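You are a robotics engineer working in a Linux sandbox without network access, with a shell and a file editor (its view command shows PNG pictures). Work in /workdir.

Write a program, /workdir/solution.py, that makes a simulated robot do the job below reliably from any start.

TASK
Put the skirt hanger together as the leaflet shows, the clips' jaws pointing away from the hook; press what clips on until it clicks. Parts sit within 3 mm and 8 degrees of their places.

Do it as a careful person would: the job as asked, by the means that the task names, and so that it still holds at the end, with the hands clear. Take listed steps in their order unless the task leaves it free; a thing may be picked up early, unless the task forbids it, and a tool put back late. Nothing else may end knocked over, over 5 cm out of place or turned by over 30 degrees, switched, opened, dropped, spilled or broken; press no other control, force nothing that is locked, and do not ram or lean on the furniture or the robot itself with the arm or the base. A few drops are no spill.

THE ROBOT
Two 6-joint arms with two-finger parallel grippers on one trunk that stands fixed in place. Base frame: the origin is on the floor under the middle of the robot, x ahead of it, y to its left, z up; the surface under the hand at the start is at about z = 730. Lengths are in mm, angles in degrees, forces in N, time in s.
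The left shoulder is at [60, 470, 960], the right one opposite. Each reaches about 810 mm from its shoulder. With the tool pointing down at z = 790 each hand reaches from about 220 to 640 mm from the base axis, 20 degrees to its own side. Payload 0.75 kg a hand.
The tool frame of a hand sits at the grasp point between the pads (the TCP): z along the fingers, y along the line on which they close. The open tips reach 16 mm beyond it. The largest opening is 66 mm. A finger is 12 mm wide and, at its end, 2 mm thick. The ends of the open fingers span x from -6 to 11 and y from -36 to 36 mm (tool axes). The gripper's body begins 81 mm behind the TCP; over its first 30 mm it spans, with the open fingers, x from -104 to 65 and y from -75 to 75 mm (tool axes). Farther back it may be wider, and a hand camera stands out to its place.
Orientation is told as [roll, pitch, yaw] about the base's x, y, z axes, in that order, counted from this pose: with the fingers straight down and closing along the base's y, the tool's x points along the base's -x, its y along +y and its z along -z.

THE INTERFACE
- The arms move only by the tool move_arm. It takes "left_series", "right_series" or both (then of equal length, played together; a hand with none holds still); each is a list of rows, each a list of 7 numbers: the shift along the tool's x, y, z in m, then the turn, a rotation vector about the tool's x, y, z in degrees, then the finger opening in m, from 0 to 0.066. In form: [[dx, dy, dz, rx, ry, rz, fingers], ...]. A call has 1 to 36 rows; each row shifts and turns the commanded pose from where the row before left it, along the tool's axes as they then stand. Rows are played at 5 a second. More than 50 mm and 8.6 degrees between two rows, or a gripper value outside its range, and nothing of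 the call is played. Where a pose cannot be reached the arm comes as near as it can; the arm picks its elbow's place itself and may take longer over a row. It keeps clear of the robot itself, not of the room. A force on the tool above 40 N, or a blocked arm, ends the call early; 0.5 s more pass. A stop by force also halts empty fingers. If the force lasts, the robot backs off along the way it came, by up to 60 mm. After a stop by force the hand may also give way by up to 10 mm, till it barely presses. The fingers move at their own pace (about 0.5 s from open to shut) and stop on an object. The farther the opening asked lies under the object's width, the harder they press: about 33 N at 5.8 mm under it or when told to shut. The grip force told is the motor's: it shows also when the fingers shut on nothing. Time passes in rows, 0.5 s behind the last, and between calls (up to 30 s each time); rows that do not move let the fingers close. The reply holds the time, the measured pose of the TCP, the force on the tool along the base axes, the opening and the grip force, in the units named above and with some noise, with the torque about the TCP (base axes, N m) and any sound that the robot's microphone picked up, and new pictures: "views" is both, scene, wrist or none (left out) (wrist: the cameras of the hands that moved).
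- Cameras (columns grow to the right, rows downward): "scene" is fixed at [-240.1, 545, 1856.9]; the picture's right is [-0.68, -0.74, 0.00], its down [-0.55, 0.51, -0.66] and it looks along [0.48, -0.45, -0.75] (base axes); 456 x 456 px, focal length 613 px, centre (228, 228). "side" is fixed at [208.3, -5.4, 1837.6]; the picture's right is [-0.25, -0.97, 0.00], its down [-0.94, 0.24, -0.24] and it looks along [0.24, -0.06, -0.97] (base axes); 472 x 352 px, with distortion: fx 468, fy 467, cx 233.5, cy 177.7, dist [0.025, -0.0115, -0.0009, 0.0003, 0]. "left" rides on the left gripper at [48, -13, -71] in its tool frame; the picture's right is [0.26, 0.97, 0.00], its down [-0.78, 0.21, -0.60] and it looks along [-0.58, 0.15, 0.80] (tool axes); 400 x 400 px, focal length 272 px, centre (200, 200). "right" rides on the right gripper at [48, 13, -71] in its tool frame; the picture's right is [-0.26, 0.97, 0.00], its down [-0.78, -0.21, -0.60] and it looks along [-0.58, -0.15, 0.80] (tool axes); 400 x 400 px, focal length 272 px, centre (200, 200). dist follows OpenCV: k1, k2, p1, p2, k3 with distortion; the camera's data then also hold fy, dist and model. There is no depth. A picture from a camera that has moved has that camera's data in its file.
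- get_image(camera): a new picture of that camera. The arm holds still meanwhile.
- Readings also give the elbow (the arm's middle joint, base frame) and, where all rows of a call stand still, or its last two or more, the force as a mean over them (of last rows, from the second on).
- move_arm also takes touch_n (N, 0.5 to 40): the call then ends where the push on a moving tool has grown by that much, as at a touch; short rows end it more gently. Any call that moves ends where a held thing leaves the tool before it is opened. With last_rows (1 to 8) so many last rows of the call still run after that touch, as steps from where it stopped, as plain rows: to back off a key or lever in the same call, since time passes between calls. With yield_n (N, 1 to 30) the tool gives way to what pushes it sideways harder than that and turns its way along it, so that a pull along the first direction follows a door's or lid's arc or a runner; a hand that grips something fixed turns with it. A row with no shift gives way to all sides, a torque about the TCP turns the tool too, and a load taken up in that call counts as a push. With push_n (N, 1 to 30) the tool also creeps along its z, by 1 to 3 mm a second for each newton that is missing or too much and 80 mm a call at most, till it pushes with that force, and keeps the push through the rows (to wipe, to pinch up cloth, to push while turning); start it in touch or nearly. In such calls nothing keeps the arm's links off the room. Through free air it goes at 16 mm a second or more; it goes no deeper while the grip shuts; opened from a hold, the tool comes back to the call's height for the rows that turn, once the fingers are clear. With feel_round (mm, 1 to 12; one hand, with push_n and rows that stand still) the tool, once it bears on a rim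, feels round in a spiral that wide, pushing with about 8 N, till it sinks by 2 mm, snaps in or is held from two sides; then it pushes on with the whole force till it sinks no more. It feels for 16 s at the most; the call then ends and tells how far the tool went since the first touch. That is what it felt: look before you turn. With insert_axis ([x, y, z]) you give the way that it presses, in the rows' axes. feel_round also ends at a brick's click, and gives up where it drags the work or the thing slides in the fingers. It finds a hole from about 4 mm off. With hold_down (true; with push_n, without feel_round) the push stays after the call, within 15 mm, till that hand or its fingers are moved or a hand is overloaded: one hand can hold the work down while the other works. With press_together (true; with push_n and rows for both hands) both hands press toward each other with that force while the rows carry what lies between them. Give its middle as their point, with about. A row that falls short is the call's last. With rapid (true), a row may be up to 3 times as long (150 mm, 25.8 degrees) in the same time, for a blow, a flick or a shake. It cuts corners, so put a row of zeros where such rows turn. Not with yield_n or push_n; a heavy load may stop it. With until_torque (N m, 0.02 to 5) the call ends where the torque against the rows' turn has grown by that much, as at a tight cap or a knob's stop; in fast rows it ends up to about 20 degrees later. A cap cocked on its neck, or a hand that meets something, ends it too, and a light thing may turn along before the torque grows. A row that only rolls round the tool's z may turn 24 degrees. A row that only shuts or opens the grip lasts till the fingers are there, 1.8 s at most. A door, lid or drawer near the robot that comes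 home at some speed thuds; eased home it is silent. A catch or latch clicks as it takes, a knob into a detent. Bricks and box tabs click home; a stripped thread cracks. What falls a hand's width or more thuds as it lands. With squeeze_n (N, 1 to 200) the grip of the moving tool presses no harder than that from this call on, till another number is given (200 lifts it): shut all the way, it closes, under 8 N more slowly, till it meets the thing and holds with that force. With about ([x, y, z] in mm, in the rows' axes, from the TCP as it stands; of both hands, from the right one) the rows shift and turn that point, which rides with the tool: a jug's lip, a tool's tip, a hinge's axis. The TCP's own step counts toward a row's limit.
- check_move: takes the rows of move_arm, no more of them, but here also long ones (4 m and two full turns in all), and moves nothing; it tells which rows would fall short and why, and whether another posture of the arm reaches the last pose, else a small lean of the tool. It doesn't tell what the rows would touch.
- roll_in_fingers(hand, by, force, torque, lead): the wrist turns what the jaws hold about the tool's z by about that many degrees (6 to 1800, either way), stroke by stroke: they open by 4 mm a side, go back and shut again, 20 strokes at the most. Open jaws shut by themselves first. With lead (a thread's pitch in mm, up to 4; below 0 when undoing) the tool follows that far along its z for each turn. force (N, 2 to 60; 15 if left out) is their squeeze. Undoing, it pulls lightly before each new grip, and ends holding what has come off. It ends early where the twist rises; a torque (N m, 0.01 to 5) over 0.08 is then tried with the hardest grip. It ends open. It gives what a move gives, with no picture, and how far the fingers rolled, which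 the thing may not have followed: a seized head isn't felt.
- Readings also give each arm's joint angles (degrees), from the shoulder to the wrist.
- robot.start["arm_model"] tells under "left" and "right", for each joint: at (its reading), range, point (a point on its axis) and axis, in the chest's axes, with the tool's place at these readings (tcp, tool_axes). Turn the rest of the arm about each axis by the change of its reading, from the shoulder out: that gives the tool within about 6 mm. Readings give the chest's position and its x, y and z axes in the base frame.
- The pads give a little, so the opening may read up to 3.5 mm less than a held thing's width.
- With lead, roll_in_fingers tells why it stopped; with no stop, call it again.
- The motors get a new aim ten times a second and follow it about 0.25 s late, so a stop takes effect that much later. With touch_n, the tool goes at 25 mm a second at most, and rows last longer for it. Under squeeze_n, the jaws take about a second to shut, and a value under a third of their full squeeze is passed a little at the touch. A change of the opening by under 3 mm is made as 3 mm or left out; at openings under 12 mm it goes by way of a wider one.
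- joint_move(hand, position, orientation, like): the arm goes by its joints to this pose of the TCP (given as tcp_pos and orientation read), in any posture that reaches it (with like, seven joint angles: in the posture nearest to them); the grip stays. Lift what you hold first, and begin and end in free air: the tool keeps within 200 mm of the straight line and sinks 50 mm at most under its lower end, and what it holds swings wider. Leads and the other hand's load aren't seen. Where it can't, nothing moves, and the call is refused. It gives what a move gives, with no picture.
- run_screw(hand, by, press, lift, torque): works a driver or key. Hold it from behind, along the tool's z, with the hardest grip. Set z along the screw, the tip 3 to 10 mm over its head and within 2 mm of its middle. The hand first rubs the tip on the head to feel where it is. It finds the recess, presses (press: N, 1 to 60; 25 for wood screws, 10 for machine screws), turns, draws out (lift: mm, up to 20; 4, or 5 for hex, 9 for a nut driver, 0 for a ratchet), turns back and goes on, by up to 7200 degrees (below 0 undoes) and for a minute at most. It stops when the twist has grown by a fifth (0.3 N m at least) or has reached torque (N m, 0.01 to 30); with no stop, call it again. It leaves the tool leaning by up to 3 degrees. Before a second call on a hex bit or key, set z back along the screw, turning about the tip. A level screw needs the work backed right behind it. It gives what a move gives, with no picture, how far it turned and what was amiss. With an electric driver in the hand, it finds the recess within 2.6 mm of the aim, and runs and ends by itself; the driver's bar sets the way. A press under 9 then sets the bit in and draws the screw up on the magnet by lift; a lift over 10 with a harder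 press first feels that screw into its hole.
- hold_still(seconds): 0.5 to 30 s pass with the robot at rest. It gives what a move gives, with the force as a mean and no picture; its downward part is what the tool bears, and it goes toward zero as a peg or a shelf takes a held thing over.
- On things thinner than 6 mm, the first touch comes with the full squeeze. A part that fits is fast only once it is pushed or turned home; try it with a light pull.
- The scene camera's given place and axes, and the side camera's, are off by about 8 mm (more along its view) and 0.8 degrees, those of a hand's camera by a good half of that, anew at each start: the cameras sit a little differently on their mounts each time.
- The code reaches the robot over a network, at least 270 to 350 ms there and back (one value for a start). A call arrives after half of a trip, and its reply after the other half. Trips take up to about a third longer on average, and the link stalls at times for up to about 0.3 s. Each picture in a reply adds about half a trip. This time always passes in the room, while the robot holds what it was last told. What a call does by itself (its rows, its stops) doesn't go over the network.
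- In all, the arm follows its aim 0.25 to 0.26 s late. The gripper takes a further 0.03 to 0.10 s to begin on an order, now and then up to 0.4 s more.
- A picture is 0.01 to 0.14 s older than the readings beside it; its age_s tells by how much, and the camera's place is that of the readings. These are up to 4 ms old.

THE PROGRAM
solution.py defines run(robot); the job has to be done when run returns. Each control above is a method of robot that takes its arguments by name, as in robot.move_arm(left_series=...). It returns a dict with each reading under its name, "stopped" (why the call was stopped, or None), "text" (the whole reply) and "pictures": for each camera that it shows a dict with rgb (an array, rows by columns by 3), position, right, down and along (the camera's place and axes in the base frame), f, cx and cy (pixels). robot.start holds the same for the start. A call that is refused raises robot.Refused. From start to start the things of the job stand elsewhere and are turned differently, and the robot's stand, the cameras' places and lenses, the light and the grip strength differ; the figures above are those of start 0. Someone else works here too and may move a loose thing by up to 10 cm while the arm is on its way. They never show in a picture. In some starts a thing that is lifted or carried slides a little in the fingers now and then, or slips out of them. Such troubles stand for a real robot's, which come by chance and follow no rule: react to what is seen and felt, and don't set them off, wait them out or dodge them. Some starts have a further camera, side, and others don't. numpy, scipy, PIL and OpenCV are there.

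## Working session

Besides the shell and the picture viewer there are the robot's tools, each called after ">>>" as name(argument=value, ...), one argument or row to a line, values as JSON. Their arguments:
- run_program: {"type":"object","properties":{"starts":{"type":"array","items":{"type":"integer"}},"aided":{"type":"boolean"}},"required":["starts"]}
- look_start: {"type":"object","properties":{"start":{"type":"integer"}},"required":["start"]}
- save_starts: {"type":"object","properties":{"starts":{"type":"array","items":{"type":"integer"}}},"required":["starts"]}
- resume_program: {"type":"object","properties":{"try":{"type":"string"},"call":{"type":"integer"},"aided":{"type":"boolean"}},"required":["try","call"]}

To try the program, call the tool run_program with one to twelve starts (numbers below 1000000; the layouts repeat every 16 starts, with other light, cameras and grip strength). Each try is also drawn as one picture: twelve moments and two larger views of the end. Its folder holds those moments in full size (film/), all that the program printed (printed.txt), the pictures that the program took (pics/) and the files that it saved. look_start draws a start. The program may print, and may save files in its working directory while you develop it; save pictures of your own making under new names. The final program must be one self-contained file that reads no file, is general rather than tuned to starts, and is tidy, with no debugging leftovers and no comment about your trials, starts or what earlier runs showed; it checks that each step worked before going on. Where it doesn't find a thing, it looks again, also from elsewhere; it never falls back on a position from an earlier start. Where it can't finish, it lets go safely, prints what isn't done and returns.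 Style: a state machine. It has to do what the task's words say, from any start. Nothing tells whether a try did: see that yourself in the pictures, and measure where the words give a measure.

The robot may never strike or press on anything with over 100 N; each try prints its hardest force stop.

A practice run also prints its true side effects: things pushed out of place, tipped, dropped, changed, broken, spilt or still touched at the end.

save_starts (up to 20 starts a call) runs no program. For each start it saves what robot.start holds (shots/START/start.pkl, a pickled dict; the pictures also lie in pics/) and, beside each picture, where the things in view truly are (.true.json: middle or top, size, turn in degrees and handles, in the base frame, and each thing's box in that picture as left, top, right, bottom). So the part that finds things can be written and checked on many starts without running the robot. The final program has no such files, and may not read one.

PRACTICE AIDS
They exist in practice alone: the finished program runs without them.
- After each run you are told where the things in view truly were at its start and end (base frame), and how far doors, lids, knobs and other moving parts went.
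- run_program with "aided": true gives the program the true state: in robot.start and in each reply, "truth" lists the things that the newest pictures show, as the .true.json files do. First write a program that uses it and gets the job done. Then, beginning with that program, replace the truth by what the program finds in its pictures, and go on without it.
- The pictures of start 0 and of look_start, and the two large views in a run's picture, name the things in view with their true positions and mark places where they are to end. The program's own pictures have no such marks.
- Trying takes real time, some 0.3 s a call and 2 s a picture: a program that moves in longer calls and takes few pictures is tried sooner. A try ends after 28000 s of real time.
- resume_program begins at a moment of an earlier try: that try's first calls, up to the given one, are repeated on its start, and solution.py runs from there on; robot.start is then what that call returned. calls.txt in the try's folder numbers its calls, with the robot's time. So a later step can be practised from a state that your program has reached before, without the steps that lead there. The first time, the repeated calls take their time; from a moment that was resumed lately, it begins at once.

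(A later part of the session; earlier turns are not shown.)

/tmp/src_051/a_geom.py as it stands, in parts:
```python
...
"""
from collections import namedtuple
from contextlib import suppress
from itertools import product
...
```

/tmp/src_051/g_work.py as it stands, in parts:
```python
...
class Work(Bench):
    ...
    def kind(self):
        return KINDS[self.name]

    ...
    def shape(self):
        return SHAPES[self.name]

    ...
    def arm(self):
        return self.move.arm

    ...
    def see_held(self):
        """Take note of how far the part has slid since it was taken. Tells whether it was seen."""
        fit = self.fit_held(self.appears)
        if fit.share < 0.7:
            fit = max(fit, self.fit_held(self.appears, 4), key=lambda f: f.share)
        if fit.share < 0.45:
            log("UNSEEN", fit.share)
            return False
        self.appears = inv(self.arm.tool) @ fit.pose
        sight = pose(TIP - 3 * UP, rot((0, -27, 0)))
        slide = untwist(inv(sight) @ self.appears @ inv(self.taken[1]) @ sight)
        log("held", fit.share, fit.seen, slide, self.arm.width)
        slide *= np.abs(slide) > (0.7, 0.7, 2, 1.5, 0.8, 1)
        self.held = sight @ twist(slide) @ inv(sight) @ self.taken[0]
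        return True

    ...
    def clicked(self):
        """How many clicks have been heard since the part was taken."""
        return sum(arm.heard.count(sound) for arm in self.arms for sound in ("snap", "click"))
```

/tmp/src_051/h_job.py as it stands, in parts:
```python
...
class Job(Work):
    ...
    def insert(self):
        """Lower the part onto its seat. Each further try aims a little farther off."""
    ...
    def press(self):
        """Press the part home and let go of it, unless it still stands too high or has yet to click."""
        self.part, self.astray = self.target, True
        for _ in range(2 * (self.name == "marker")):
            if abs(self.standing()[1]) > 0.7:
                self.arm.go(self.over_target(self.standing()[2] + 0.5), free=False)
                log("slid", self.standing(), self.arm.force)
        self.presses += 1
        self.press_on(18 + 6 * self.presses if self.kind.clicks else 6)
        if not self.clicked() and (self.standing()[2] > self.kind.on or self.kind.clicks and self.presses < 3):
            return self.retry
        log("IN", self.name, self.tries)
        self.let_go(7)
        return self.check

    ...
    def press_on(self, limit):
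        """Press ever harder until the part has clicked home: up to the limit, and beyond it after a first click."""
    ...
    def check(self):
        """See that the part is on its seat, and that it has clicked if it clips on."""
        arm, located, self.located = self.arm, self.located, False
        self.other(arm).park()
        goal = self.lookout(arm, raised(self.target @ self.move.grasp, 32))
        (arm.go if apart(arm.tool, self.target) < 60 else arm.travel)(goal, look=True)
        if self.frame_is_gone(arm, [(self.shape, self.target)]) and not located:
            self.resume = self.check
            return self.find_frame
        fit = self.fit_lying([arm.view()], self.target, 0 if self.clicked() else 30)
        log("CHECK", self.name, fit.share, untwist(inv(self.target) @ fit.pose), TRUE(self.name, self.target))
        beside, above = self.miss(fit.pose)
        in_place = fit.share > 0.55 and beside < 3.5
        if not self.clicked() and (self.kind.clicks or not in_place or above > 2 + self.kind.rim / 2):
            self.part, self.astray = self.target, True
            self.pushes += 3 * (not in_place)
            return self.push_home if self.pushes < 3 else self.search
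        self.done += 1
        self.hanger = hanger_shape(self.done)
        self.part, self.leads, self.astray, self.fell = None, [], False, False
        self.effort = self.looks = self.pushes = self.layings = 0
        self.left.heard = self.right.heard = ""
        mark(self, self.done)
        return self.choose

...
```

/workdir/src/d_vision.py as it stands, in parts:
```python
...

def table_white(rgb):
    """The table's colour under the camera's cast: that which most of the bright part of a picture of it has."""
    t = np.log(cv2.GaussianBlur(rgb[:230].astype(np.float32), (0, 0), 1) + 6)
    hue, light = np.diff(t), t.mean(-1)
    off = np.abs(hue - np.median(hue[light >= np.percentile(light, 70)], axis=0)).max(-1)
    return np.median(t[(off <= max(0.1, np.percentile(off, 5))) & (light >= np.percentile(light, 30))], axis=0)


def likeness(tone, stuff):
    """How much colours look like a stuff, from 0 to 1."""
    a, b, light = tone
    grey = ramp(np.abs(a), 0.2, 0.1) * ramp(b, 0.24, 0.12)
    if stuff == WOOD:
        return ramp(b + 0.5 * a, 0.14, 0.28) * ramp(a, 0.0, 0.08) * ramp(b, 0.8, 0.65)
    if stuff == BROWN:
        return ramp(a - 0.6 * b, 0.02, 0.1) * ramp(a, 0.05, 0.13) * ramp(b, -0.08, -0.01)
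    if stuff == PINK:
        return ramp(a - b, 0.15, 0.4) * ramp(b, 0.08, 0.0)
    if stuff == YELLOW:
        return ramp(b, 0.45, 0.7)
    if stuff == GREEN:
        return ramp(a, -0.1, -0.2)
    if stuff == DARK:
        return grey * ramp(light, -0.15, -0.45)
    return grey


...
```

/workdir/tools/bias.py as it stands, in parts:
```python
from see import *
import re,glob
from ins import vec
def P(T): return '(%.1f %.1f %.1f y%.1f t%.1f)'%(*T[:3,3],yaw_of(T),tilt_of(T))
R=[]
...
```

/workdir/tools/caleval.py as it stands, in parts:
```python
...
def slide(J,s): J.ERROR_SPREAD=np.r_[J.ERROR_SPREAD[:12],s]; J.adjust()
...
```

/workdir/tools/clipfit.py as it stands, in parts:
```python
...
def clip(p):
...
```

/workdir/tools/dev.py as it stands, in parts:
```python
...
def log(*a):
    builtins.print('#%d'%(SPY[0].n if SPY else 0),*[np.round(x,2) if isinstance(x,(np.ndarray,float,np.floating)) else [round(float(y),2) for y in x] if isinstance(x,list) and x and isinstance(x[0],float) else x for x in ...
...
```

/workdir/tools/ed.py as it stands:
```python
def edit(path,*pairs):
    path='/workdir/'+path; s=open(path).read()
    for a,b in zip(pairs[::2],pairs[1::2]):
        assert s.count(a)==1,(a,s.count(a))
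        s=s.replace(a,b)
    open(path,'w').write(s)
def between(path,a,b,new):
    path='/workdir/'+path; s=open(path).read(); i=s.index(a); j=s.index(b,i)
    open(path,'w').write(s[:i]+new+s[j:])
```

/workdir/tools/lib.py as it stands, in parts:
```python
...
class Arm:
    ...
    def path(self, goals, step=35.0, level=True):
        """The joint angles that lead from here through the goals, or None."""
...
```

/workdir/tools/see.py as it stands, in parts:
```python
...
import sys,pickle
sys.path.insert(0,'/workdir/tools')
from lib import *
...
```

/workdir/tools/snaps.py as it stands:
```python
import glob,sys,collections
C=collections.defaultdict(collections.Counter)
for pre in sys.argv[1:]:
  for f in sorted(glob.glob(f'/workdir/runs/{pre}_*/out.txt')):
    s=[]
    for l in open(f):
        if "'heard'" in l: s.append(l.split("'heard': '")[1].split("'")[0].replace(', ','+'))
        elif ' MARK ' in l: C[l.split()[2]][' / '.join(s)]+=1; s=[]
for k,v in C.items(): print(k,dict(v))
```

```bash
cd /workdir && cat > /tmp/e1.py <<'EOF'
import sys; sys.path.insert(0,'/workdir/tools')
from ed import *
between('src/d_vision.py','def table_white(rgb):','def likeness(','''def table_white(rgb):
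    """The table's colour under the camera's cast: that of most of the bright, unclipped pixels above the fingers."""
    pixels = cv2.GaussianBlur(rgb[:230].astype(np.float32), (0, 0), 1).reshape(-1, 3)
    t = np.log(pixels[pixels.max(1) < 250] + 6)
    hue, light = np.diff(t), t.mean(1)
    off = np.abs(hue - np.median(hue[light >= np.percentile(light, 70)], axis=0)).max(1)
    return np.median(t[(off < 0.1) & (light >= np.percentile(light, 30))], axis=0)


''')
edit('src/g_work.py','''        slide *= np.abs(slide) > (0.7, 0.7, 2, 1.5, 0.8, 1)
''','''        unsure = min(3, 200 / self.shape.size.max())  # degrees: the shorter the part, the less its pitch shows
        slide[4] -= np.clip(slide[4], -unsure, unsure)
        slide *= np.abs(slide) > (0.8, 0.7, 2, 1.5, 0, 1)
        slide[2] *= slide[0] != 0  # a true slide is never along the line of sight alone
''','''        """How many clicks have been heard since the part was taken."""
        return sum(arm.heard.count(sound) for arm in self.arms for sound in ("snap", "click"))
''','''        """How many catches have been heard to take, and not to pop open again, since the part was taken."""
        count = 0
        for sound in re.findall("snap|click|pop", self.left.heard + self.right.heard):
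            count = max(0, count - 1) if sound == "pop" else count + 1
        return count
''')
edit('src/a_geom.py','from collections import namedtuple\n','import re\nfrom collections import namedtuple\n')
edit('src/h_job.py','''self.press_on(18 + 6 * self.presses if self.kind.clicks else 6)''','''self.press_on(12 + 6 * (self.presses + self.kind.clicks) if self.kind.clicks else 6)''',
'''        if not self.clicked() and (self.kind.clicks or not in_place or above > 2 + self.kind.rim / 2):
''','''        if self.clicked() < self.kind.clicks or not (self.clicked() or in_place and above < 2 + self.kind.rim / 2):
''')
EOF
python3 /tmp/e1.py; awk 'length>120' src/*.py; tools/build.sh; python3 tools/t_w2.py | head -24; rm -rf /tmp/src_052 && cp -r src /tmp/src_052
```

```text
266
[[-0.37 -0.19  4.35  0.4   1.72  0.    6.  ]
 [-0.03  0.03  4.55  0.44  1.77  0.    8.44]
 [ 0.    0.05  4.73  0.48  1.92  0.   13.  ]
 [ 0.05  0.1   5.    0.87  2.55  0.   22.67]
 [ 0.11  0.15  5.23  1.62  3.4   0.04 37.67]
 [ 0.13  0.17  5.32  1.88  3.67  0.12 47.56]
 [ 0.15  0.19  5.36  2.33  3.83  0.21 55.67]]
[[1051.      1.     -0.37   -0.19    5.04    0.8     2.55    0.     15.  ]
 [ 335.      1.     -0.11   -0.02    5.22    0.67    2.32    0.     18.33]
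 [1111.      0.     -0.04    0.05    5.1     0.48    2.76    0.     27.33]
 [ 328.      0.      0.14    0.17    5.2     0.43    2.93    0.02   26.33]
 [1102.      1.      0.15    0.17    4.77    0.74    2.62    0.     22.33]
 [1097.      0.      0.13    0.18    4.82    1.75    3.57    0.     24.33]
 [1090.      0.      0.13    0.19    4.8     0.74    2.43    0.     18.67]
 [1127.      1.      0.02    0.14    4.35    0.99    2.21    0.     20.  ]
 [1154.      1.      0.05    0.11    4.45    0.84    2.15    0.     26.  ]
 [ 333.      0.      0.1     0.1     4.52    1.82    2.74    0.     43.97]
 [1024.      1.      0.03    0.08    5.35    0.51    1.82    0.03   16.  ]
 [ 145.      1.      0.07    0.1     5.36    0.56    1.93    0.17   26.  ]
 [ 135.      0.      0.07    0.13    4.62    1.97    2.95    0.     38.67]
 [ 313.      0.      0.07    0.15    4.69    2.07    3.26    0.     20.  ]
 [1008.      0.     -0.02    0.05    4.6     2.33    3.46    0.     36.33]
 [ 317.      1.      0.06    0.12    4.93    0.61    1.72    0.     14.33]
```

>>> run_program(
  starts=[335,1051,1069,1127,1154,1039,1008,1102,1090,1072,333],
)

```text
start 335: the program ran to its end; ended at 1208 s after 490 calls; force stops 0; side effects: none; picture: runs/058_start335/film.png
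truly, at the start (base frame, mm): hanger frame middle [411.0, -73.0, 741.0], turned -91.0 degrees; clip bar middle [450.0, 180.0, 748.0], turned 0.0 degrees; clip bar middle [450.0, 223.0, 748.0], turned 0.0 degrees; clip bar middle [450.0, 266.0, 748.0], turned 0.0 degrees; side strip middle [450.0, 310.0, 747.0], turned -90.0 degrees; side strip middle [450.0, 356.0, 747.0], turned -90.0 degrees; skirt clip middle [335.0, -321.0, 745.0], turned -86.0 degrees; skirt clip middle [335.0, -394.0, 745.0], turned -95.0 degrees; skirt clip middle [335.0, -470.0, 745.0], turned -88.0 degrees; skirt clip middle [413.0, -321.0, 745.0], turned -86.0 degrees; skirt clip middle [413.0, -394.0, 745.0], turned -95.0 degrees; skirt clip middle [413.0, -470.0, 745.0], turned -88.0 degrees; hanger hook middle [534.0, -340.0, 746.0], turned -90.0 degrees; head plate middle [472.0, -455.0, 739.0], turned -90.0 degrees; size marker middle [523.0, -455.0, 743.0], turned -90.0 degrees; corner cap middle [575.0, -425.0, 742.0], turned 0.0 degrees
truly, at the end (base frame, mm): hanger frame middle [379.0, -91.0, 741.0], turned -89.0 degrees; clip bar middle [414.0, -90.0, 743.0], turned -89.0 degrees; clip bar middle [354.0, -91.0, 743.0], turned -89.0 degrees; clip bar middle [294.0, -92.0, 743.0], turned -89.0 degrees; side strip middle [357.0, -226.0, 749.0], turned -89.0 degrees; side strip middle [352.0, 44.0, 749.0], turned -89.0 degrees; skirt clip middle [403.0, -15.0, 743.0], turned -88.0 degrees; skirt clip middle [406.0, -165.0, 743.0], turned -89.0 degrees; skirt clip middle [343.0, -16.0, 743.0], turned -89.0 degrees; skirt clip middle [283.0, -18.0, 743.0], turned -88.0 degrees; skirt clip middle [286.0, -167.0, 743.0], turned -89.0 degrees; skirt clip middle [346.0, -166.0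, 743.0], turned -89.0 degrees; hanger hook middle [509.0, -88.0, 742.0], turned -89.0 degrees; head plate middle [464.0, -89.0, 751.0], turned -89.0 degrees; size marker middle [492.0, -89.0, 744.0], turned 91.0 degrees; corner cap middle [462.0, 46.0, 745.0], turned 30.0 degrees
The hanger is assembled.

start 1051: the program ran to its end; ended at 1475 s after 671 calls; force stops 0; side effects: none; picture: runs/058_start1051/film.png
truly, at the start (base frame, mm): hanger frame middle [437.0, -6.0, 741.0], turned -174.0 degrees; clip bar middle [450.0, 180.0, 748.0], turned 0.0 degrees; clip bar middle [450.0, 223.0, 748.0], turned 0.0 degrees; clip bar middle [450.0, 266.0, 748.0], turned 0.0 degrees; side strip middle [450.0, 310.0, 747.0], turned -90.0 degrees; side strip middle [450.0, 356.0, 747.0], turned -90.0 degrees; skirt clip middle [335.0, -321.0, 745.0], turned -86.0 degrees; skirt clip middle [335.0, -394.0, 745.0], turned -95.0 degrees; skirt clip middle [335.0, -470.0, 745.0], turned -88.0 degrees; skirt clip middle [413.0, -321.0, 745.0], turned -86.0 degrees; skirt clip middle [430.0, -377.0, 745.0], turned 118.0 degrees; skirt clip middle [413.0, -470.0, 745.0], turned -88.0 degrees; hanger hook middle [534.0, -340.0, 746.0], turned -90.0 degrees; head plate middle [472.0, -455.0, 739.0], turned -90.0 degrees; size marker middle [523.0, -455.0, 743.0], turned -90.0 degrees; corner cap middle [575.0, -425.0, 742.0], turned 0.0 degrees
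truly, at the end (base frame, mm): hanger frame middle [377.0, -90.0, 741.0], turned -89.0 degrees; clip bar middle [412.0, -89.0, 743.0], turned -89.0 degrees; clip bar middle [352.0, -91.0, 743.0], turned -89.0 degrees; clip bar middle [292.0, -92.0, 743.0], turned -89.0 degrees; side strip middle [355.0, -226.0, 749.0], turned 91.0 degrees; side strip middle [349.0, 44.0, 749.0], turned -88.0 degrees; skirt clip middle [400.0, -15.0, 743.0], turned -88.0 degrees; skirt clip middle [344.0, -166.0, 743.0], turned -89.0 degrees; skirt clip middle [280.0, -17.0, 743.0], turned -89.0 degrees; skirt clip middle [404.0, -165.0, 743.0], turned -89.0 degrees; skirt clip middle [340.0, -16.0, 743.0], turned -89.0 degrees; skirt clip middle [284.0, -167.0, 743.0], turned -90.0 degrees; hanger hook middle [506.0, -87.0, 742.0], turned -89.0 degrees; head plate middle [462.0, -88.0, 751.0], turned -89.0 degrees; size marker middle [490.0, -88.0, 744.0], turned -89.0 degrees; corner cap middle [459.0, 47.0, 745.0], turned 62.0 degrees
The hanger is assembled.

start 1069: the program ran to its end; ended at 1287 s after 528 calls; force stops 0; side effects: none; picture: runs/058_start1069/film.png
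truly, at the start (base frame, mm): hanger frame middle [457.0, -85.0, 741.0], turned -13.0 degrees; clip bar middle [450.0, 180.0, 748.0], turned 0.0 degrees; clip bar middle [450.0, 223.0, 748.0], turned 0.0 degrees; clip bar middle [450.0, 266.0, 748.0], turned 0.0 degrees; side strip middle [450.0, 310.0, 747.0], turned -90.0 degrees; side strip middle [450.0, 356.0, 747.0], turned -90.0 degrees; skirt clip middle [340.0, -318.0, 745.0], turned -89.0 degrees; skirt clip middle [337.0, -391.0, 745.0], turned -98.0 degrees; skirt clip middle [333.0, -467.0, 745.0], turned -91.0 degrees; skirt clip middle [405.0, -336.0, 745.0], turned -144.0 degrees; skirt clip middle [415.0, -395.0, 745.0], turned -98.0 degrees; skirt clip middle [411.0, -471.0, 745.0], turned -91.0 degrees; hanger hook middle [539.0, -346.0, 746.0], turned -93.0 degrees; head plate middle [471.0, -458.0, 739.0], turned -93.0 degrees; size marker middle [522.0, -461.0, 743.0], turned -93.0 degrees; corner cap middle [590.0, -427.0, 742.0], turned -13.0 degrees
truly, at the end (base frame, mm): hanger frame middle [384.0, -89.0, 741.0], turned -89.0 degrees; clip bar middle [419.0, -89.0, 743.0], turned -89.0 degrees; clip bar middle [359.0, -90.0, 743.0], turned -89.0 degrees; clip bar middle [299.0, -91.0, 743.0], turned -89.0 degrees; side strip middle [361.0, -225.0, 749.0], turned 91.0 degrees; side strip middle [357.0, 45.0, 749.0], turned -89.0 degrees; skirt clip middle [408.0, -14.0, 743.0], turned -89.0 degrees; skirt clip middle [410.0, -164.0, 743.0], turned -89.0 degrees; skirt clip middle [348.0, -15.0, 743.0], turned -90.0 degrees; skirt clip middle [350.0, -165.0, 743.0], turned -89.0 degrees; skirt clip middle [290.0, -165.0, 743.0], turned -89.0 degrees; skirt clip middle [288.0,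 -15.0, 743.0], turned -89.0 degrees; hanger hook middle [514.0, -87.0, 742.0], turned -89.0 degrees; head plate middle [469.0, -88.0, 751.0], turned -90.0 degrees; size marker middle [497.0, -88.0, 744.0], turned 90.0 degrees; corner cap middle [467.0, 47.0, 745.0], turned 18.0 degrees
The hanger is assembled.

start 1127: the program ran to its end; ended at 1169 s after 479 calls; force stops 0; side effects: none; picture: runs/058_start1127/film.png
truly, at the start (base frame, mm): hanger frame middle [511.0, -78.0, 741.0], turned 97.0 degrees; clip bar middle [450.0, 180.0, 748.0], turned 0.0 degrees; clip bar middle [450.0, 223.0, 748.0], turned 0.0 degrees; clip bar middle [450.0, 266.0, 748.0], turned 0.0 degrees; side strip middle [450.0, 310.0, 747.0], turned -90.0 degrees; side strip middle [450.0, 356.0, 747.0], turned -90.0 degrees; skirt clip middle [335.0, -321.0, 745.0], turned -86.0 degrees; skirt clip middle [335.0, -394.0, 745.0], turned -95.0 degrees; skirt clip middle [335.0, -470.0, 745.0], turned -88.0 degrees; skirt clip middle [411.0, -322.0, 745.0], turned 108.0 degrees; skirt clip middle [411.0, -412.0, 745.0], turned -83.0 degrees; skirt clip middle [413.0, -470.0, 745.0], turned -88.0 degrees; hanger hook middle [534.0, -340.0, 746.0], turned -90.0 degrees; head plate middle [472.0, -455.0, 739.0], turned -90.0 degrees; size marker middle [523.0, -455.0, 743.0], turned -90.0 degrees; corner cap middle [637.0, -506.0, 737.0], turned 12.0 degrees
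truly, at the end (base frame, mm): hanger frame middle [385.0, -76.0, 741.0], turned -90.0 degrees; clip bar middle [420.0, -76.0, 743.0], turned -90.0 degrees; clip bar middle [360.0, -76.0, 743.0], turned -90.0 degrees; clip bar middle [300.0, -76.0, 743.0], turned -90.0 degrees; side strip middle [360.0, -211.0, 749.0], turned 90.0 degrees; side strip middle [361.0, 59.0, 749.0], turned -90.0 degrees; skirt clip middle [410.0, -1.0, 743.0], turned -90.0 degrees; skirt clip middle [410.0, -151.0, 743.0], turned -90.0 degrees; skirt clip middle [350.0, -1.0, 743.0], turned -90.0 degrees; skirt clip middle [350.0, -151.0, 743.0], turned -91.0 degrees; skirt clip middle [290.0, -1.0, 743.0], turned -89.0 degrees; skirt clip middle [290.0, -151.0, 743.0], turned -91.0 degrees; hanger hook middle [515.0, -76.0, 742.0], turned -90.0 degrees; head plate middle [470.0, -76.0, 751.0], turned 90.0 degrees; size marker middle [498.0, -76.0, 744.0], turned 90.0 degrees; corner cap middle [470.0, -211.0, 745.0], turned -158.0 degrees
The hanger is assembled.

start 1154: the program ran to its end; ended at 1188 s after 514 calls; force stops 0; side effects: none; picture: runs/058_start1154/film.png
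truly, at the start (base frame, mm): hanger frame middle [418.0, -64.0, 741.0], turned -132.0 degrees; clip bar middle [450.0, 180.0, 748.0], turned 0.0 degrees; clip bar middle [450.0, 223.0, 748.0], turned 0.0 degrees; clip bar middle [450.0, 266.0, 748.0], turned 0.0 degrees; side strip middle [450.0, 310.0, 747.0], turned -90.0 degrees; side strip middle [450.0, 356.0, 747.0], turned -90.0 degrees; skirt clip middle [335.0, -321.0, 745.0], turned -86.0 degrees; skirt clip middle [335.0, -394.0, 745.0], turned -95.0 degrees; skirt clip middle [335.0, -470.0, 745.0], turned -88.0 degrees; skirt clip middle [413.0, -321.0, 745.0], turned -86.0 degrees; skirt clip middle [408.0, -394.0, 745.0], turned -27.0 degrees; skirt clip middle [413.0, -470.0, 745.0], turned -88.0 degrees; hanger hook middle [534.0, -340.0, 746.0], turned -90.0 degrees; head plate middle [472.0, -455.0, 739.0], turned -90.0 degrees; size marker middle [523.0, -455.0, 743.0], turned -90.0 degrees; corner cap middle [563.0, -462.0, 742.0], turned -109.0 degrees
truly, at the end (base frame, mm): hanger frame middle [374.0, -94.0, 741.0], turned -88.0 degrees; clip bar middle [410.0, -93.0, 743.0], turned -88.0 degrees; clip bar middle [350.0, -95.0, 743.0], turned -88.0 degrees; clip bar middle [290.0, -97.0, 743.0], turned -88.0 degrees; side strip middle [354.0, -229.0, 749.0], turned -88.0 degrees; side strip middle [346.0, 41.0, 749.0], turned -88.0 degrees; skirt clip middle [397.0, -18.0, 743.0], turned -88.0 degrees; skirt clip middle [337.0, -20.0, 743.0], turned -88.0 degrees; skirt clip middle [342.0, -170.0, 743.0], turned -89.0 degrees; skirt clip middle [278.0, -21.0, 743.0], turned -88.0 degrees; skirt clip middle [402.0, -168.0, 743.0], turned -88.0 degrees; skirt clip middle [282.0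, -171.0, 743.0], turned -89.0 degrees; hanger hook middle [504.0, -90.0, 742.0], turned -88.0 degrees; head plate middle [460.0, -91.0, 751.0], turned -88.0 degrees; size marker middle [488.0, -90.0, 744.0], turned -89.0 degrees; corner cap middle [456.0, 44.0, 745.0], turned -88.0 degrees
The hanger is assembled.

start 1039: the program ran to its end; ended at 1095 s after 458 calls; force stops 0; side effects: none; picture: runs/058_start1039/film.png
truly, at the start (base frame, mm): hanger frame middle [411.0, -73.0, 741.0], turned -91.0 degrees; clip bar middle [450.0, 180.0, 748.0], turned 0.0 degrees; clip bar middle [450.0, 223.0, 748.0], turned 0.0 degrees; clip bar middle [450.0, 266.0, 748.0], turned 0.0 degrees; side strip middle [450.0, 310.0, 747.0], turned -90.0 degrees; side strip middle [450.0, 356.0, 747.0], turned -90.0 degrees; skirt clip middle [335.0, -321.0, 745.0], turned -86.0 degrees; skirt clip middle [335.0, -394.0, 745.0], turned -95.0 degrees; skirt clip middle [335.0, -470.0, 745.0], turned -88.0 degrees; skirt clip middle [413.0, -321.0, 745.0], turned -86.0 degrees; skirt clip middle [413.0, -394.0, 745.0], turned -95.0 degrees; skirt clip middle [413.0, -470.0, 745.0], turned -88.0 degrees; hanger hook middle [534.0, -340.0, 746.0], turned -90.0 degrees; head plate middle [472.0, -455.0, 739.0], turned -90.0 degrees; size marker middle [523.0, -455.0, 743.0], turned -90.0 degrees; corner cap middle [575.0, -425.0, 742.0], turned 0.0 degrees
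truly, at the end (base frame, mm): hanger frame middle [378.0, -90.0, 741.0], turned -91.0 degrees; clip bar middle [413.0, -90.0, 743.0], turned -91.0 degrees; clip bar middle [353.0, -89.0, 743.0], turned -91.0 degrees; clip bar middle [293.0, -89.0, 743.0], turned -90.0 degrees; side strip middle [352.0, -224.0, 749.0], turned -91.0 degrees; side strip middle [355.0, 46.0, 749.0], turned -91.0 degrees; skirt clip middle [404.0, -15.0, 743.0], turned -90.0 degrees; skirt clip middle [344.0, -14.0, 743.0], turned -91.0 degrees; skirt clip middle [284.0, -14.0, 743.0], turned -90.0 degrees; skirt clip middle [403.0, -165.0, 743.0], turned -91.0 degrees; skirt clip middle [343.0, -164.0, 743.0], turned -91.0 degrees; skirt clip middle [283.0, -164.0, 743.0], turned -91.0 degrees; hanger hook middle [508.0, -91.0, 742.0], turned -91.0 degrees; head plate middle [464.0, -90.0, 751.0], turned -91.0 degrees; size marker middle [492.0, -91.0, 744.0], turned -91.0 degrees; corner cap middle [465.0, 45.0, 745.0], turned 59.0 degrees
The hanger is assembled.

start 1008: the program ran to its end; ended at 1077 s after 424 calls; force stops 0; side effects: none; picture: runs/058_start1008/film.png
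truly, at the start (base frame, mm): hanger frame middle [410.0, -50.0, 741.0], turned -90.0 degrees; clip bar middle [450.0, 180.0, 748.0], turned 0.0 degrees; clip bar middle [450.0, 223.0, 748.0], turned 0.0 degrees; clip bar middle [450.0, 266.0, 748.0], turned 0.0 degrees; side strip middle [450.0, 310.0, 747.0], turned -90.0 degrees; side strip middle [450.0, 356.0, 747.0], turned -90.0 degrees; skirt clip middle [335.0, -321.0, 745.0], turned -86.0 degrees; skirt clip middle [335.0, -394.0, 745.0], turned -95.0 degrees; skirt clip middle [335.0, -470.0, 745.0], turned -88.0 degrees; skirt clip middle [413.0, -321.0, 745.0], turned -86.0 degrees; skirt clip middle [413.0, -394.0, 745.0], turned -95.0 degrees; skirt clip middle [413.0, -470.0, 745.0], turned -88.0 degrees; hanger hook middle [534.0, -340.0, 746.0], turned -90.0 degrees; head plate middle [472.0, -455.0, 739.0], turned -90.0 degrees; size marker middle [523.0, -455.0, 743.0], turned -90.0 degrees; corner cap middle [575.0, -425.0, 742.0], turned 0.0 degrees
truly, at the end (base frame, mm): hanger frame middle [389.0, -89.0, 741.0], turned -90.0 degrees; clip bar middle [424.0, -89.0, 743.0], turned -90.0 degrees; clip bar middle [364.0, -89.0, 743.0], turned -90.0 degrees; clip bar middle [304.0, -88.0, 743.0], turned -90.0 degrees; side strip middle [363.0, -224.0, 749.0], turned 90.0 degrees; side strip middle [365.0, 46.0, 749.0], turned -90.0 degrees; skirt clip middle [414.0, -164.0, 743.0], turned -91.0 degrees; skirt clip middle [295.0, -14.0, 743.0], turned -90.0 degrees; skirt clip middle [294.0, -163.0, 743.0], turned -91.0 degrees; skirt clip middle [415.0, -14.0, 743.0], turned -91.0 degrees; skirt clip middle [355.0, -14.0, 743.0], turned -91.0 degrees; skirt clip middle [354.0, -164.0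, 743.0], turned -91.0 degrees; hanger hook middle [519.0, -90.0, 742.0], turned -91.0 degrees; head plate middle [474.0, -90.0, 751.0], turned 89.0 degrees; size marker middle [502.0, -90.0, 744.0], turned 89.0 degrees; corner cap middle [475.0, 45.0, 745.0], turned 90.0 degrees
The hanger is assembled.

start 1102: the program ran to its end; ended at 1178 s after 492 calls; force stops 0; side effects: none; picture: runs/058_start1102/film.png
truly, at the start (base frame, mm): hanger frame middle [412.0, -111.0, 741.0], turned -98.0 degrees; clip bar middle [450.0, 130.0, 748.0], turned 0.0 degrees; clip bar middle [450.0, 173.0, 748.0], turned 0.0 degrees; clip bar middle [450.0, 216.0, 748.0], turned 0.0 degrees; side strip middle [450.0, 260.0, 747.0], turned -90.0 degrees; side strip middle [450.0, 306.0, 747.0], turned -90.0 degrees; skirt clip middle [335.0, -371.0, 745.0], turned -86.0 degrees; skirt clip middle [335.0, -444.0, 745.0], turned -95.0 degrees; skirt clip middle [335.0, -520.0, 745.0], turned -88.0 degrees; skirt clip middle [413.0, -371.0, 745.0], turned -86.0 degrees; skirt clip middle [413.0, -444.0, 745.0], turned -95.0 degrees; skirt clip middle [413.0, -520.0, 745.0], turned -88.0 degrees; hanger hook middle [534.0, -390.0, 746.0], turned -90.0 degrees; head plate middle [472.0, -505.0, 739.0], turned -90.0 degrees; size marker middle [523.0, -505.0, 743.0], turned -90.0 degrees; corner cap middle [579.0, -511.0, 742.0], turned -86.0 degrees
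truly, at the end (base frame, mm): hanger frame middle [373.0, -107.0, 741.0], turned -89.0 degrees; clip bar middle [408.0, -106.0, 743.0], turned -89.0 degrees; clip bar middle [348.0, -107.0, 743.0], turned -89.0 degrees; clip bar middle [289.0, -108.0, 743.0], turned -89.0 degrees; side strip middle [352.0, -242.0, 749.0], turned -89.0 degrees; side strip middle [346.0, 28.0, 749.0], turned -89.0 degrees; skirt clip middle [397.0, -31.0, 743.0], turned -89.0 degrees; skirt clip middle [337.0, -33.0, 743.0], turned -89.0 degrees; skirt clip middle [277.0, -34.0, 743.0], turned -87.0 degrees; skirt clip middle [400.0, -181.0, 743.0], turned -89.0 degrees; skirt clip middle [340.0, -183.0, 743.0], turned -88.0 degrees; skirt clip middle [280.0, -184.0, 743.0], turned -89.0 degrees; hanger hook middle [503.0, -104.0, 742.0], turned -88.0 degrees; head plate middle [459.0, -105.0, 751.0], turned 91.0 degrees; size marker middle [487.0, -104.0, 744.0], turned -88.0 degrees; corner cap middle [456.0, 30.0, 745.0], turned 6.0 degrees
The hanger is assembled.

start 1090: the program ran to its end; ended at 1097 s after 439 calls; force stops 0; side effects: none; picture: runs/058_start1090/film.png
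truly, at the start (base frame, mm): hanger frame middle [418.0, -64.0, 741.0], turned -132.0 degrees; clip bar middle [450.0, 180.0, 748.0], turned 0.0 degrees; clip bar middle [450.0, 223.0, 748.0], turned 0.0 degrees; clip bar middle [450.0, 266.0, 748.0], turned 0.0 degrees; side strip middle [450.0, 310.0, 747.0], turned -90.0 degrees; side strip middle [450.0, 356.0, 747.0], turned -90.0 degrees; skirt clip middle [335.0, -321.0, 745.0], turned -86.0 degrees; skirt clip middle [335.0, -394.0, 745.0], turned -95.0 degrees; skirt clip middle [335.0, -470.0, 745.0], turned -88.0 degrees; skirt clip middle [413.0, -321.0, 745.0], turned -86.0 degrees; skirt clip middle [408.0, -394.0, 745.0], turned -27.0 degrees; skirt clip middle [413.0, -470.0, 745.0], turned -88.0 degrees; hanger hook middle [534.0, -340.0, 746.0], turned -90.0 degrees; head plate middle [472.0, -455.0, 739.0], turned -90.0 degrees; size marker middle [523.0, -455.0, 743.0], turned -90.0 degrees; corner cap middle [563.0, -462.0, 742.0], turned -109.0 degrees
truly, at the end (base frame, mm): hanger frame middle [379.0, -91.0, 741.0], turned -88.0 degrees; clip bar middle [414.0, -90.0, 743.0], turned -88.0 degrees; clip bar middle [354.0, -92.0, 743.0], turned -88.0 degrees; clip bar middle [294.0, -94.0, 743.0], turned -88.0 degrees; side strip middle [359.0, -227.0, 749.0], turned 92.0 degrees; side strip middle [350.0, 43.0, 749.0], turned -88.0 degrees; skirt clip middle [407.0, -165.0, 743.0], turned -89.0 degrees; skirt clip middle [347.0, -167.0, 743.0], turned -89.0 degrees; skirt clip middle [287.0, -169.0, 743.0], turned -89.0 degrees; skirt clip middle [402.0, -15.0, 743.0], turned -88.0 degrees; skirt clip middle [342.0, -17.0, 743.0], turned -88.0 degrees; skirt clip middle [282.0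, -19.0, 743.0], turned -89.0 degrees; hanger hook middle [509.0, -88.0, 742.0], turned -89.0 degrees; head plate middle [465.0, -88.0, 751.0], turned -89.0 degrees; size marker middle [493.0, -88.0, 744.0], turned 92.0 degrees; corner cap middle [460.0, 47.0, 745.0], turned -78.0 degrees
The hanger is assembled.

start 1072: the program ran to its end; ended at 1143 s after 448 calls; force stops 0; side effects: none; picture: runs/058_start1072/film.png
truly, at the start (base frame, mm): hanger frame middle [410.0, -50.0, 741.0], turned -90.0 degrees; clip bar middle [450.0, 180.0, 748.0], turned 0.0 degrees; clip bar middle [450.0, 223.0, 748.0], turned 0.0 degrees; clip bar middle [450.0, 266.0, 748.0], turned 0.0 degrees; side strip middle [450.0, 310.0, 747.0], turned -90.0 degrees; side strip middle [450.0, 356.0, 747.0], turned -90.0 degrees; skirt clip middle [335.0, -321.0, 745.0], turned -86.0 degrees; skirt clip middle [335.0, -394.0, 745.0], turned -95.0 degrees; skirt clip middle [335.0, -470.0, 745.0], turned -88.0 degrees; skirt clip middle [413.0, -321.0, 745.0], turned -86.0 degrees; skirt clip middle [413.0, -394.0, 745.0], turned -95.0 degrees; skirt clip middle [413.0, -470.0, 745.0], turned -88.0 degrees; hanger hook middle [534.0, -340.0, 746.0], turned -90.0 degrees; head plate middle [472.0, -455.0, 739.0], turned -90.0 degrees; size marker middle [523.0, -455.0, 743.0], turned -90.0 degrees; corner cap middle [575.0, -425.0, 742.0], turned 0.0 degrees
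truly, at the end (base frame, mm): hanger frame middle [389.0, -94.0, 741.0], turned -89.0 degrees; clip bar middle [424.0, -94.0, 743.0], turned -89.0 degrees; clip bar middle [364.0, -95.0, 743.0], turned -89.0 degrees; clip bar middle [304.0, -96.0, 743.0], turned -89.0 degrees; side strip middle [367.0, -230.0, 749.0], turned 91.0 degrees; side strip middle [362.0, 40.0, 749.0], turned -89.0 degrees; skirt clip middle [355.0, -170.0, 743.0], turned -90.0 degrees; skirt clip middle [293.0, -21.0, 743.0], turned -90.0 degrees; skirt clip middle [353.0, -20.0, 743.0], turned -89.0 degrees; skirt clip middle [413.0, -19.0, 743.0], turned -89.0 degrees; skirt clip middle [415.0, -169.0, 743.0], turned -90.0 degrees; skirt clip middle [296.0, -171.0, 743.0], turned -90.0 degrees; hanger hook middle [519.0, -92.0, 742.0], turned -89.0 degrees; head plate middle [474.0, -93.0, 751.0], turned -89.0 degrees; size marker middle [502.0, -92.0, 744.0], turned -91.0 degrees; corner cap middle [472.0, 42.0, 745.0], turned 30.0 degrees
The hanger is assembled.

start 333: the program ran to its end; ended at 1418 s after 601 calls; force stops 0; side effects: none; picture: runs/058_start333/film.png
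truly, at the start (base frame, mm): hanger frame middle [457.0, -85.0, 741.0], turned -13.0 degrees; clip bar middle [450.0, 180.0, 748.0], turned 0.0 degrees; clip bar middle [450.0, 223.0, 748.0], turned 0.0 degrees; clip bar middle [450.0, 266.0, 748.0], turned 0.0 degrees; side strip middle [450.0, 310.0, 747.0], turned -90.0 degrees; side strip middle [450.0, 356.0, 747.0], turned -90.0 degrees; skirt clip middle [340.0, -318.0, 745.0], turned -89.0 degrees; skirt clip middle [337.0, -391.0, 745.0], turned -98.0 degrees; skirt clip middle [333.0, -467.0, 745.0], turned -91.0 degrees; skirt clip middle [405.0, -336.0, 745.0], turned -144.0 degrees; skirt clip middle [415.0, -395.0, 745.0], turned -98.0 degrees; skirt clip middle [411.0, -471.0, 745.0], turned -91.0 degrees; hanger hook middle [539.0, -346.0, 746.0], turned -93.0 degrees; head plate middle [471.0, -458.0, 739.0], turned -93.0 degrees; size marker middle [522.0, -461.0, 743.0], turned -93.0 degrees; corner cap middle [590.0, -427.0, 742.0], turned -13.0 degrees
truly, at the end (base frame, mm): hanger frame middle [378.0, -85.0, 741.0], turned -89.0 degrees; clip bar middle [414.0, -84.0, 743.0], turned -88.0 degrees; clip bar middle [354.0, -86.0, 743.0], turned -89.0 degrees; clip bar middle [294.0, -88.0, 743.0], turned -89.0 degrees; side strip middle [357.0, -221.0, 749.0], turned 91.0 degrees; side strip middle [350.0, 49.0, 749.0], turned -89.0 degrees; skirt clip middle [401.0, -10.0, 743.0], turned -88.0 degrees; skirt clip middle [405.0, -160.0, 743.0], turned -89.0 degrees; skirt clip middle [345.0, -161.0, 743.0], turned -89.0 degrees; skirt clip middle [285.0, -163.0, 743.0], turned -89.0 degrees; skirt clip middle [341.0, -11.0, 743.0], turned -89.0 degrees; skirt clip middle [281.0,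 -13.0, 743.0], turned -89.0 degrees; hanger hook middle [508.0, -82.0, 742.0], turned -89.0 degrees; head plate middle [463.0, -83.0, 751.0], turned 91.0 degrees; size marker middle [491.0, -83.0, 744.0], turned 91.0 degrees; corner cap middle [467.0, -218.0, 745.0], turned 18.0 degrees
The hanger is assembled.
```

```bash
cd /workdir && ls && wc -l src/*.py && python3 tools/sum.py 058 2>&1 | cut -c1-220 | head -80
```

```text
__pycache__
exp
final_040.py
final_050.py
pics
runs
shots
solution.py
src
start0
tools
v
   103 src/a_geom.py
   117 src/b_shapes.py
   120 src/c_parts.py
   267 src/d_vision.py
   373 src/e_arm.py
   266 src/f_bench.py
   395 src/g_work.py
   513 src/h_job.py
  2154 total
058_start333 re:62 1:57[ff t1] 2:132[aside t2] 3:35 4:46[t1] 5:31 6:24 7:21 8:29 9:20 10:19 11:18 12:16 13:20 14:35[t1] 15:19 16:16 ||  #601 END 16 t= 1418.2 cpu 62
058_start335 re:58 1:62[STOP@66 SETBA@67 DROPP@68 s RESCU@79] 2:44[t1] 3:24 4:41[t1] 5:19 6:19 7:20 8:19 9:29 10:16 11:18 12:28[t1] 13:22 14:19 15:35[t2] 16:16 ||  #490 END 16 t= 1207.6 cpu 58
058_start1008 re:60 1:30 2:37 3:22 4:34 5:20 6:19 7:19 8:18 9:17 10:29[t1] 11:16 12:22 13:24 14:20 15:19 16:17 ||  #424 END 16 t= 1076.5 cpu 68
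058_start1039 re:60 1:32 2:35 3:31 4:45[t2] 5:21 6:22 7:17 8:22 9:18 10:17 11:18 12:17 13:20 14:36[t1] 15:27 16:19 ||  #458 END 16 t= 1094.8 cpu 65
058_start1051 re:65 1:32 2:39 3:52[t2] 4:32 5:27[t1] 6:64[SETBA@284 aside] 7:18 8:19 9:16 10:18 11:17 12:16 13:201[t7 s aside s] 14:17 15:19 16:18 ||  #671 END 16 t= 1474.6 cpu 62
058_start1069 re:80 1:65[t3] 2:36 3:23 4:41 5:25 6:20 7:17 8:20 9:19 10:18 11:19 12:28 13:21 14:31[t1] 15:40[t2] 16:24[t1] ||  #528 END 16 t= 1286.5 cpu 69
058_start1072 re:72 1:34 2:38[t1] 3:19 4:32 5:17 6:19 7:33[t1] 8:20 9:18 10:21 11:19 12:16 13:23 14:24 15:17 16:25 ||  #448 END 16 t= 1142.6 cpu 63
058_start1090 re:60 1:36 2:33 3:33 4:36 5:25 6:19 7:18 8:18 9:18 10:18 11:31 12:17 13:19 14:17 15:21 16:19 ||  #439 END 16 t= 1097.1 cpu 58
058_start1102 re:66 1:34 2:39 3:32 4:34 5:33[t2] 6:18 7:17 8:21 9:19 10:20 11:17 12:29 13:40[ff t1] 14:22 15:29[t1] 16:21 ||  #492 END 16 t= 1177.4 cpu 57
058_start1127 re:64 1:36 2:33 3:36 4:42[t1] 5:19 6:23 7:19 8:19 9:18 10:21 11:19 12:32[t1] 13:26 14:34[t1] 15:19 16:18 ||  #479 END 16 t= 1169.1 cpu 61
058_start1154 re:62 1:46[t1] 2:32 3:35 4:49[t1] 5:19 6:22 7:18 8:20 9:20 10:21 11:18 12:34 13:32[t1] 14:41[t2] 15:19 16:25 ||  #514 END 16 t= 1187.5 cpu 59
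```

```bash
cd /workdir && python3 tools/snaps.py 058 2>&1 | cut -c1-220 | head -40; cat tools/final.py; cat tools/build.sh; cat tools/sum.py
```

```text
ready {'': 11}
1 {'': 11}
2 {'': 11}
3 {'': 11}
4 {'snap': 11}
5 {'snap': 11}
6 {'snap': 11}
7 {'snap': 11}
8 {'snap': 11}
9 {'snap': 11}
10 {'snap': 11}
11 {'snap': 11}
12 {'': 11}
13 {'snap+snap': 11}
14 {'snap': 11}
15 {'snap': 11}
16 {'snap': 11}
"""final.py [out]: src/*.py without the development statements"""
import ast,glob,sys
text=''.join(open(f).read() for f in sorted(glob.glob('/workdir/src/*.py')))
lines=text.split('\n'); drop=set()
for n in ast.walk(ast.parse(text)):
    if isinstance(n,ast.Expr) and isinstance(n.value,ast.Call) and isinstance(n.value.func,ast.Name) and n.value.func.id in('log','mark'):
        drop|=set(range(n.lineno-1,n.end_lineno))
out='\n'.join(l for i,l in enumerate(lines) if i not in drop)
tree=ast.parse(out)
for f in ast.walk(tree):
    if isinstance(f,ast.FunctionDef):
        st={n.id for n in ast.walk(f) if isinstance(n,ast.Name) and isinstance(n.ctx,ast.Store)}
        ld={n.id for n in ast.walk(f) if isinstance(n,ast.Name) and isinstance(n.ctx,ast.Load)}
        if st-ld-{'_'}: print('unused in',f.name,st-ld-{'_'})
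names={n.id for n in ast.walk(tree) if isinstance(n,ast.Name) and isinstance(n.ctx,ast.Load)}|{n.attr for n in ast.walk(tree) if isinstance(n,ast.Attribute) and isinstance(n.ctx,ast.Load)}
for n in ast.walk(tree):
    if isinstance(n,(ast.FunctionDef,ast.ClassDef)) and n.name not in names and n.name not in('run','__init__'): print('never used:',n.name)
    if isinstance(n,ast.Attribute) and isinstance(n.ctx,ast.Store) and n.attr not in names: print('never read:',n.attr)
for n in tree.body:
    if isinstance(n,ast.Assign):
        for t in ast.walk(n):
            if isinstance(t,ast.Name) and isinstance(t.ctx,ast.Store) and t.id not in names: print('never read:',t.id)
for w in('log','mark','P','TRUE','HOVER','WHERE'):
    if any(isinstance(n,ast.Name) and n.id==w for n in ast.walk(tree)): print('LEFT',w)
print('longest line',max(map(len,out.split('\n'))),'lines',out.count('\n'))
open(sys.argv[1] if len(sys.argv)>1 else '/workdir/solution.py','w').write(out)
#!/bin/bash
# usage: build.sh [mark file [extra file]] : development build
cd /workdir
cat src/*.py tools/dev.py $2 > solution.py
if [ -n "$1" ]; then echo "STATE='$(base64 -w0 $1)'" >> solution.py; fi
cat src/*.py > tools/lib.py
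python3 -m py_compile solution.py
"""sum.py RUNPREFIX: one compact line per start"""
import sys,glob,re
for r in sorted(glob.glob('/workdir/runs/%s*'%sys.argv[1]),key=lambda r:int(r.split('start')[1])):
    try: L=open(r+'/out.txt').read().split('\n')
    except OSError: print(r,'no out'); continue
    o=[];last=0;ev=[]
    for l in L:
        m=re.match(r'#(\d+) (.*)',l)
        if not m:
            if 'Error' in l: ev.append(l[:80])
            continue
        n,t=int(m[1]),m[2]
        if t.startswith('MARK'):
            o.append('%s:%d%s'%(t.split()[1][:2],n-last,'['+' '.join(ev)+']' if ev else '')); last=n; ev=[]
        elif t.startswith('END'): o.append('|| %s %s'%(' '.join(ev),'#%d '%n+t))
        elif t.startswith('IN '):
            k=int(t.split()[2])
            if k: ev.append('t%d'%k)
        elif t.startswith('STATE'):
            s=t.split()[1]
            if s in('search','find_frame','push_home','set_aside','give_up'): ev.append({'search':'s','find_frame':'ff','push_home':'ph','set_aside':'aside','give_up':'GIVEUP'}[s])
        elif 'STOP' in t: ev.append('STOP@%d'%n)
        elif 'thud' in t: ev.append('thud@%d'%n)
        elif t.split()[0] in('TESTDROP','DROPPED','SETBACK','WIDTH','FLIPPED','CAUGHT','UNSEEN','RESCUE','REFUSED'): ev.append(t.split()[0][:5]+'@%d'%n)
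    s=' '.join(o)
    s=re.sub(r'\b(s|ph|ff)(?: \1\b)+',lambda m:'%s*%d'%(m[1],len(m[0].split())),s)
    print(r.split('/')[-1],s)
```

```bash
cd /workdir && grep -n "MARK 12" runs/058_start1051/out.txt; awk '/MARK 12/,/MARK 13/' runs/058_start1051/out.txt | grep -v '^ ' | cut -c1-170 | grep -E "STATE|IN |UNSEEN|STOP|DROP|SET|HELD|WIDTH|MARK|OFF|SEAT|PRESS" | head -90
```

```text
539:#415 MARK 12 t= 987.0 cpu 49
#415 MARK 12 t= 987.0 cpu 49
#415 STATE choose plate
#415 STATE inspect plate
#416 STATE pick plate
#420 STATE lift plate
#421 STATE carry plate
#422 STATE insert plate
#428 STATE press plate
#434 STATE retry plate
#435 STATE carry plate
#436 STATE insert plate
#441 STATE retry plate
#442 STATE carry plate
#443 STATE insert plate
#447 STATE retry plate
#448 STATE carry plate
#449 STATE insert plate
#453 STATE retry plate
#454 STATE carry plate
#455 STATE insert plate
#459 STATE retry plate
#460 STATE carry plate
#461 STATE insert plate
#468 STATE press plate
#474 STATE retry plate
#475 STATE carry plate
#476 STATE insert plate
#480 STATE press plate
#486 STATE retry plate
#487 STATE carry plate
#488 STATE insert plate
#495 STATE press plate
#501 IN plate 7
#503 STATE check plate
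#504 STATE search plate
#507 STATE choose plate
#507 STATE inspect plate
#508 STATE pick plate
#512 STATE lift plate
#513 STATE carry plate
#514 STATE insert plate
#517 STATE retry plate
#518 STATE carry plate
#519 STATE insert plate
#526 STATE retry plate
#527 STATE carry plate
#528 STATE insert plate
#532 STATE retry plate
#533 STATE carry plate
#534 STATE insert plate
#538 STATE retry plate
#539 STATE carry plate
#540 STATE insert plate
#543 STATE retry plate
#544 STATE carry plate
#545 STATE insert plate
#548 STATE retry plate
#550 STATE carry plate
#551 STATE insert plate
#554 STATE retry plate
#555 STATE carry plate
#556 STATE insert plate
#559 STATE retry plate
#560 STATE carry plate
#561 STATE insert plate
#566 STATE retry plate
#567 STATE carry plate
#568 STATE insert plate
#572 STATE retry plate
#574 STATE set_aside plate
#574 STATE carry plate
#575 STATE lay_down plate
#581 STATE choose plate
#581 STATE bring_frame plate
#592 STATE bring_frame plate
#592 STATE search plate
#596 STATE choose plate
#596 STATE inspect plate
#597 STATE pick plate
#603 STATE lift plate
#604 STATE carry plate
#605 STATE insert plate
#609 STATE press plate
#613 IN plate 0
#615 STATE check plate
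#616 MARK 13 t= 1357.8 cpu 58
```

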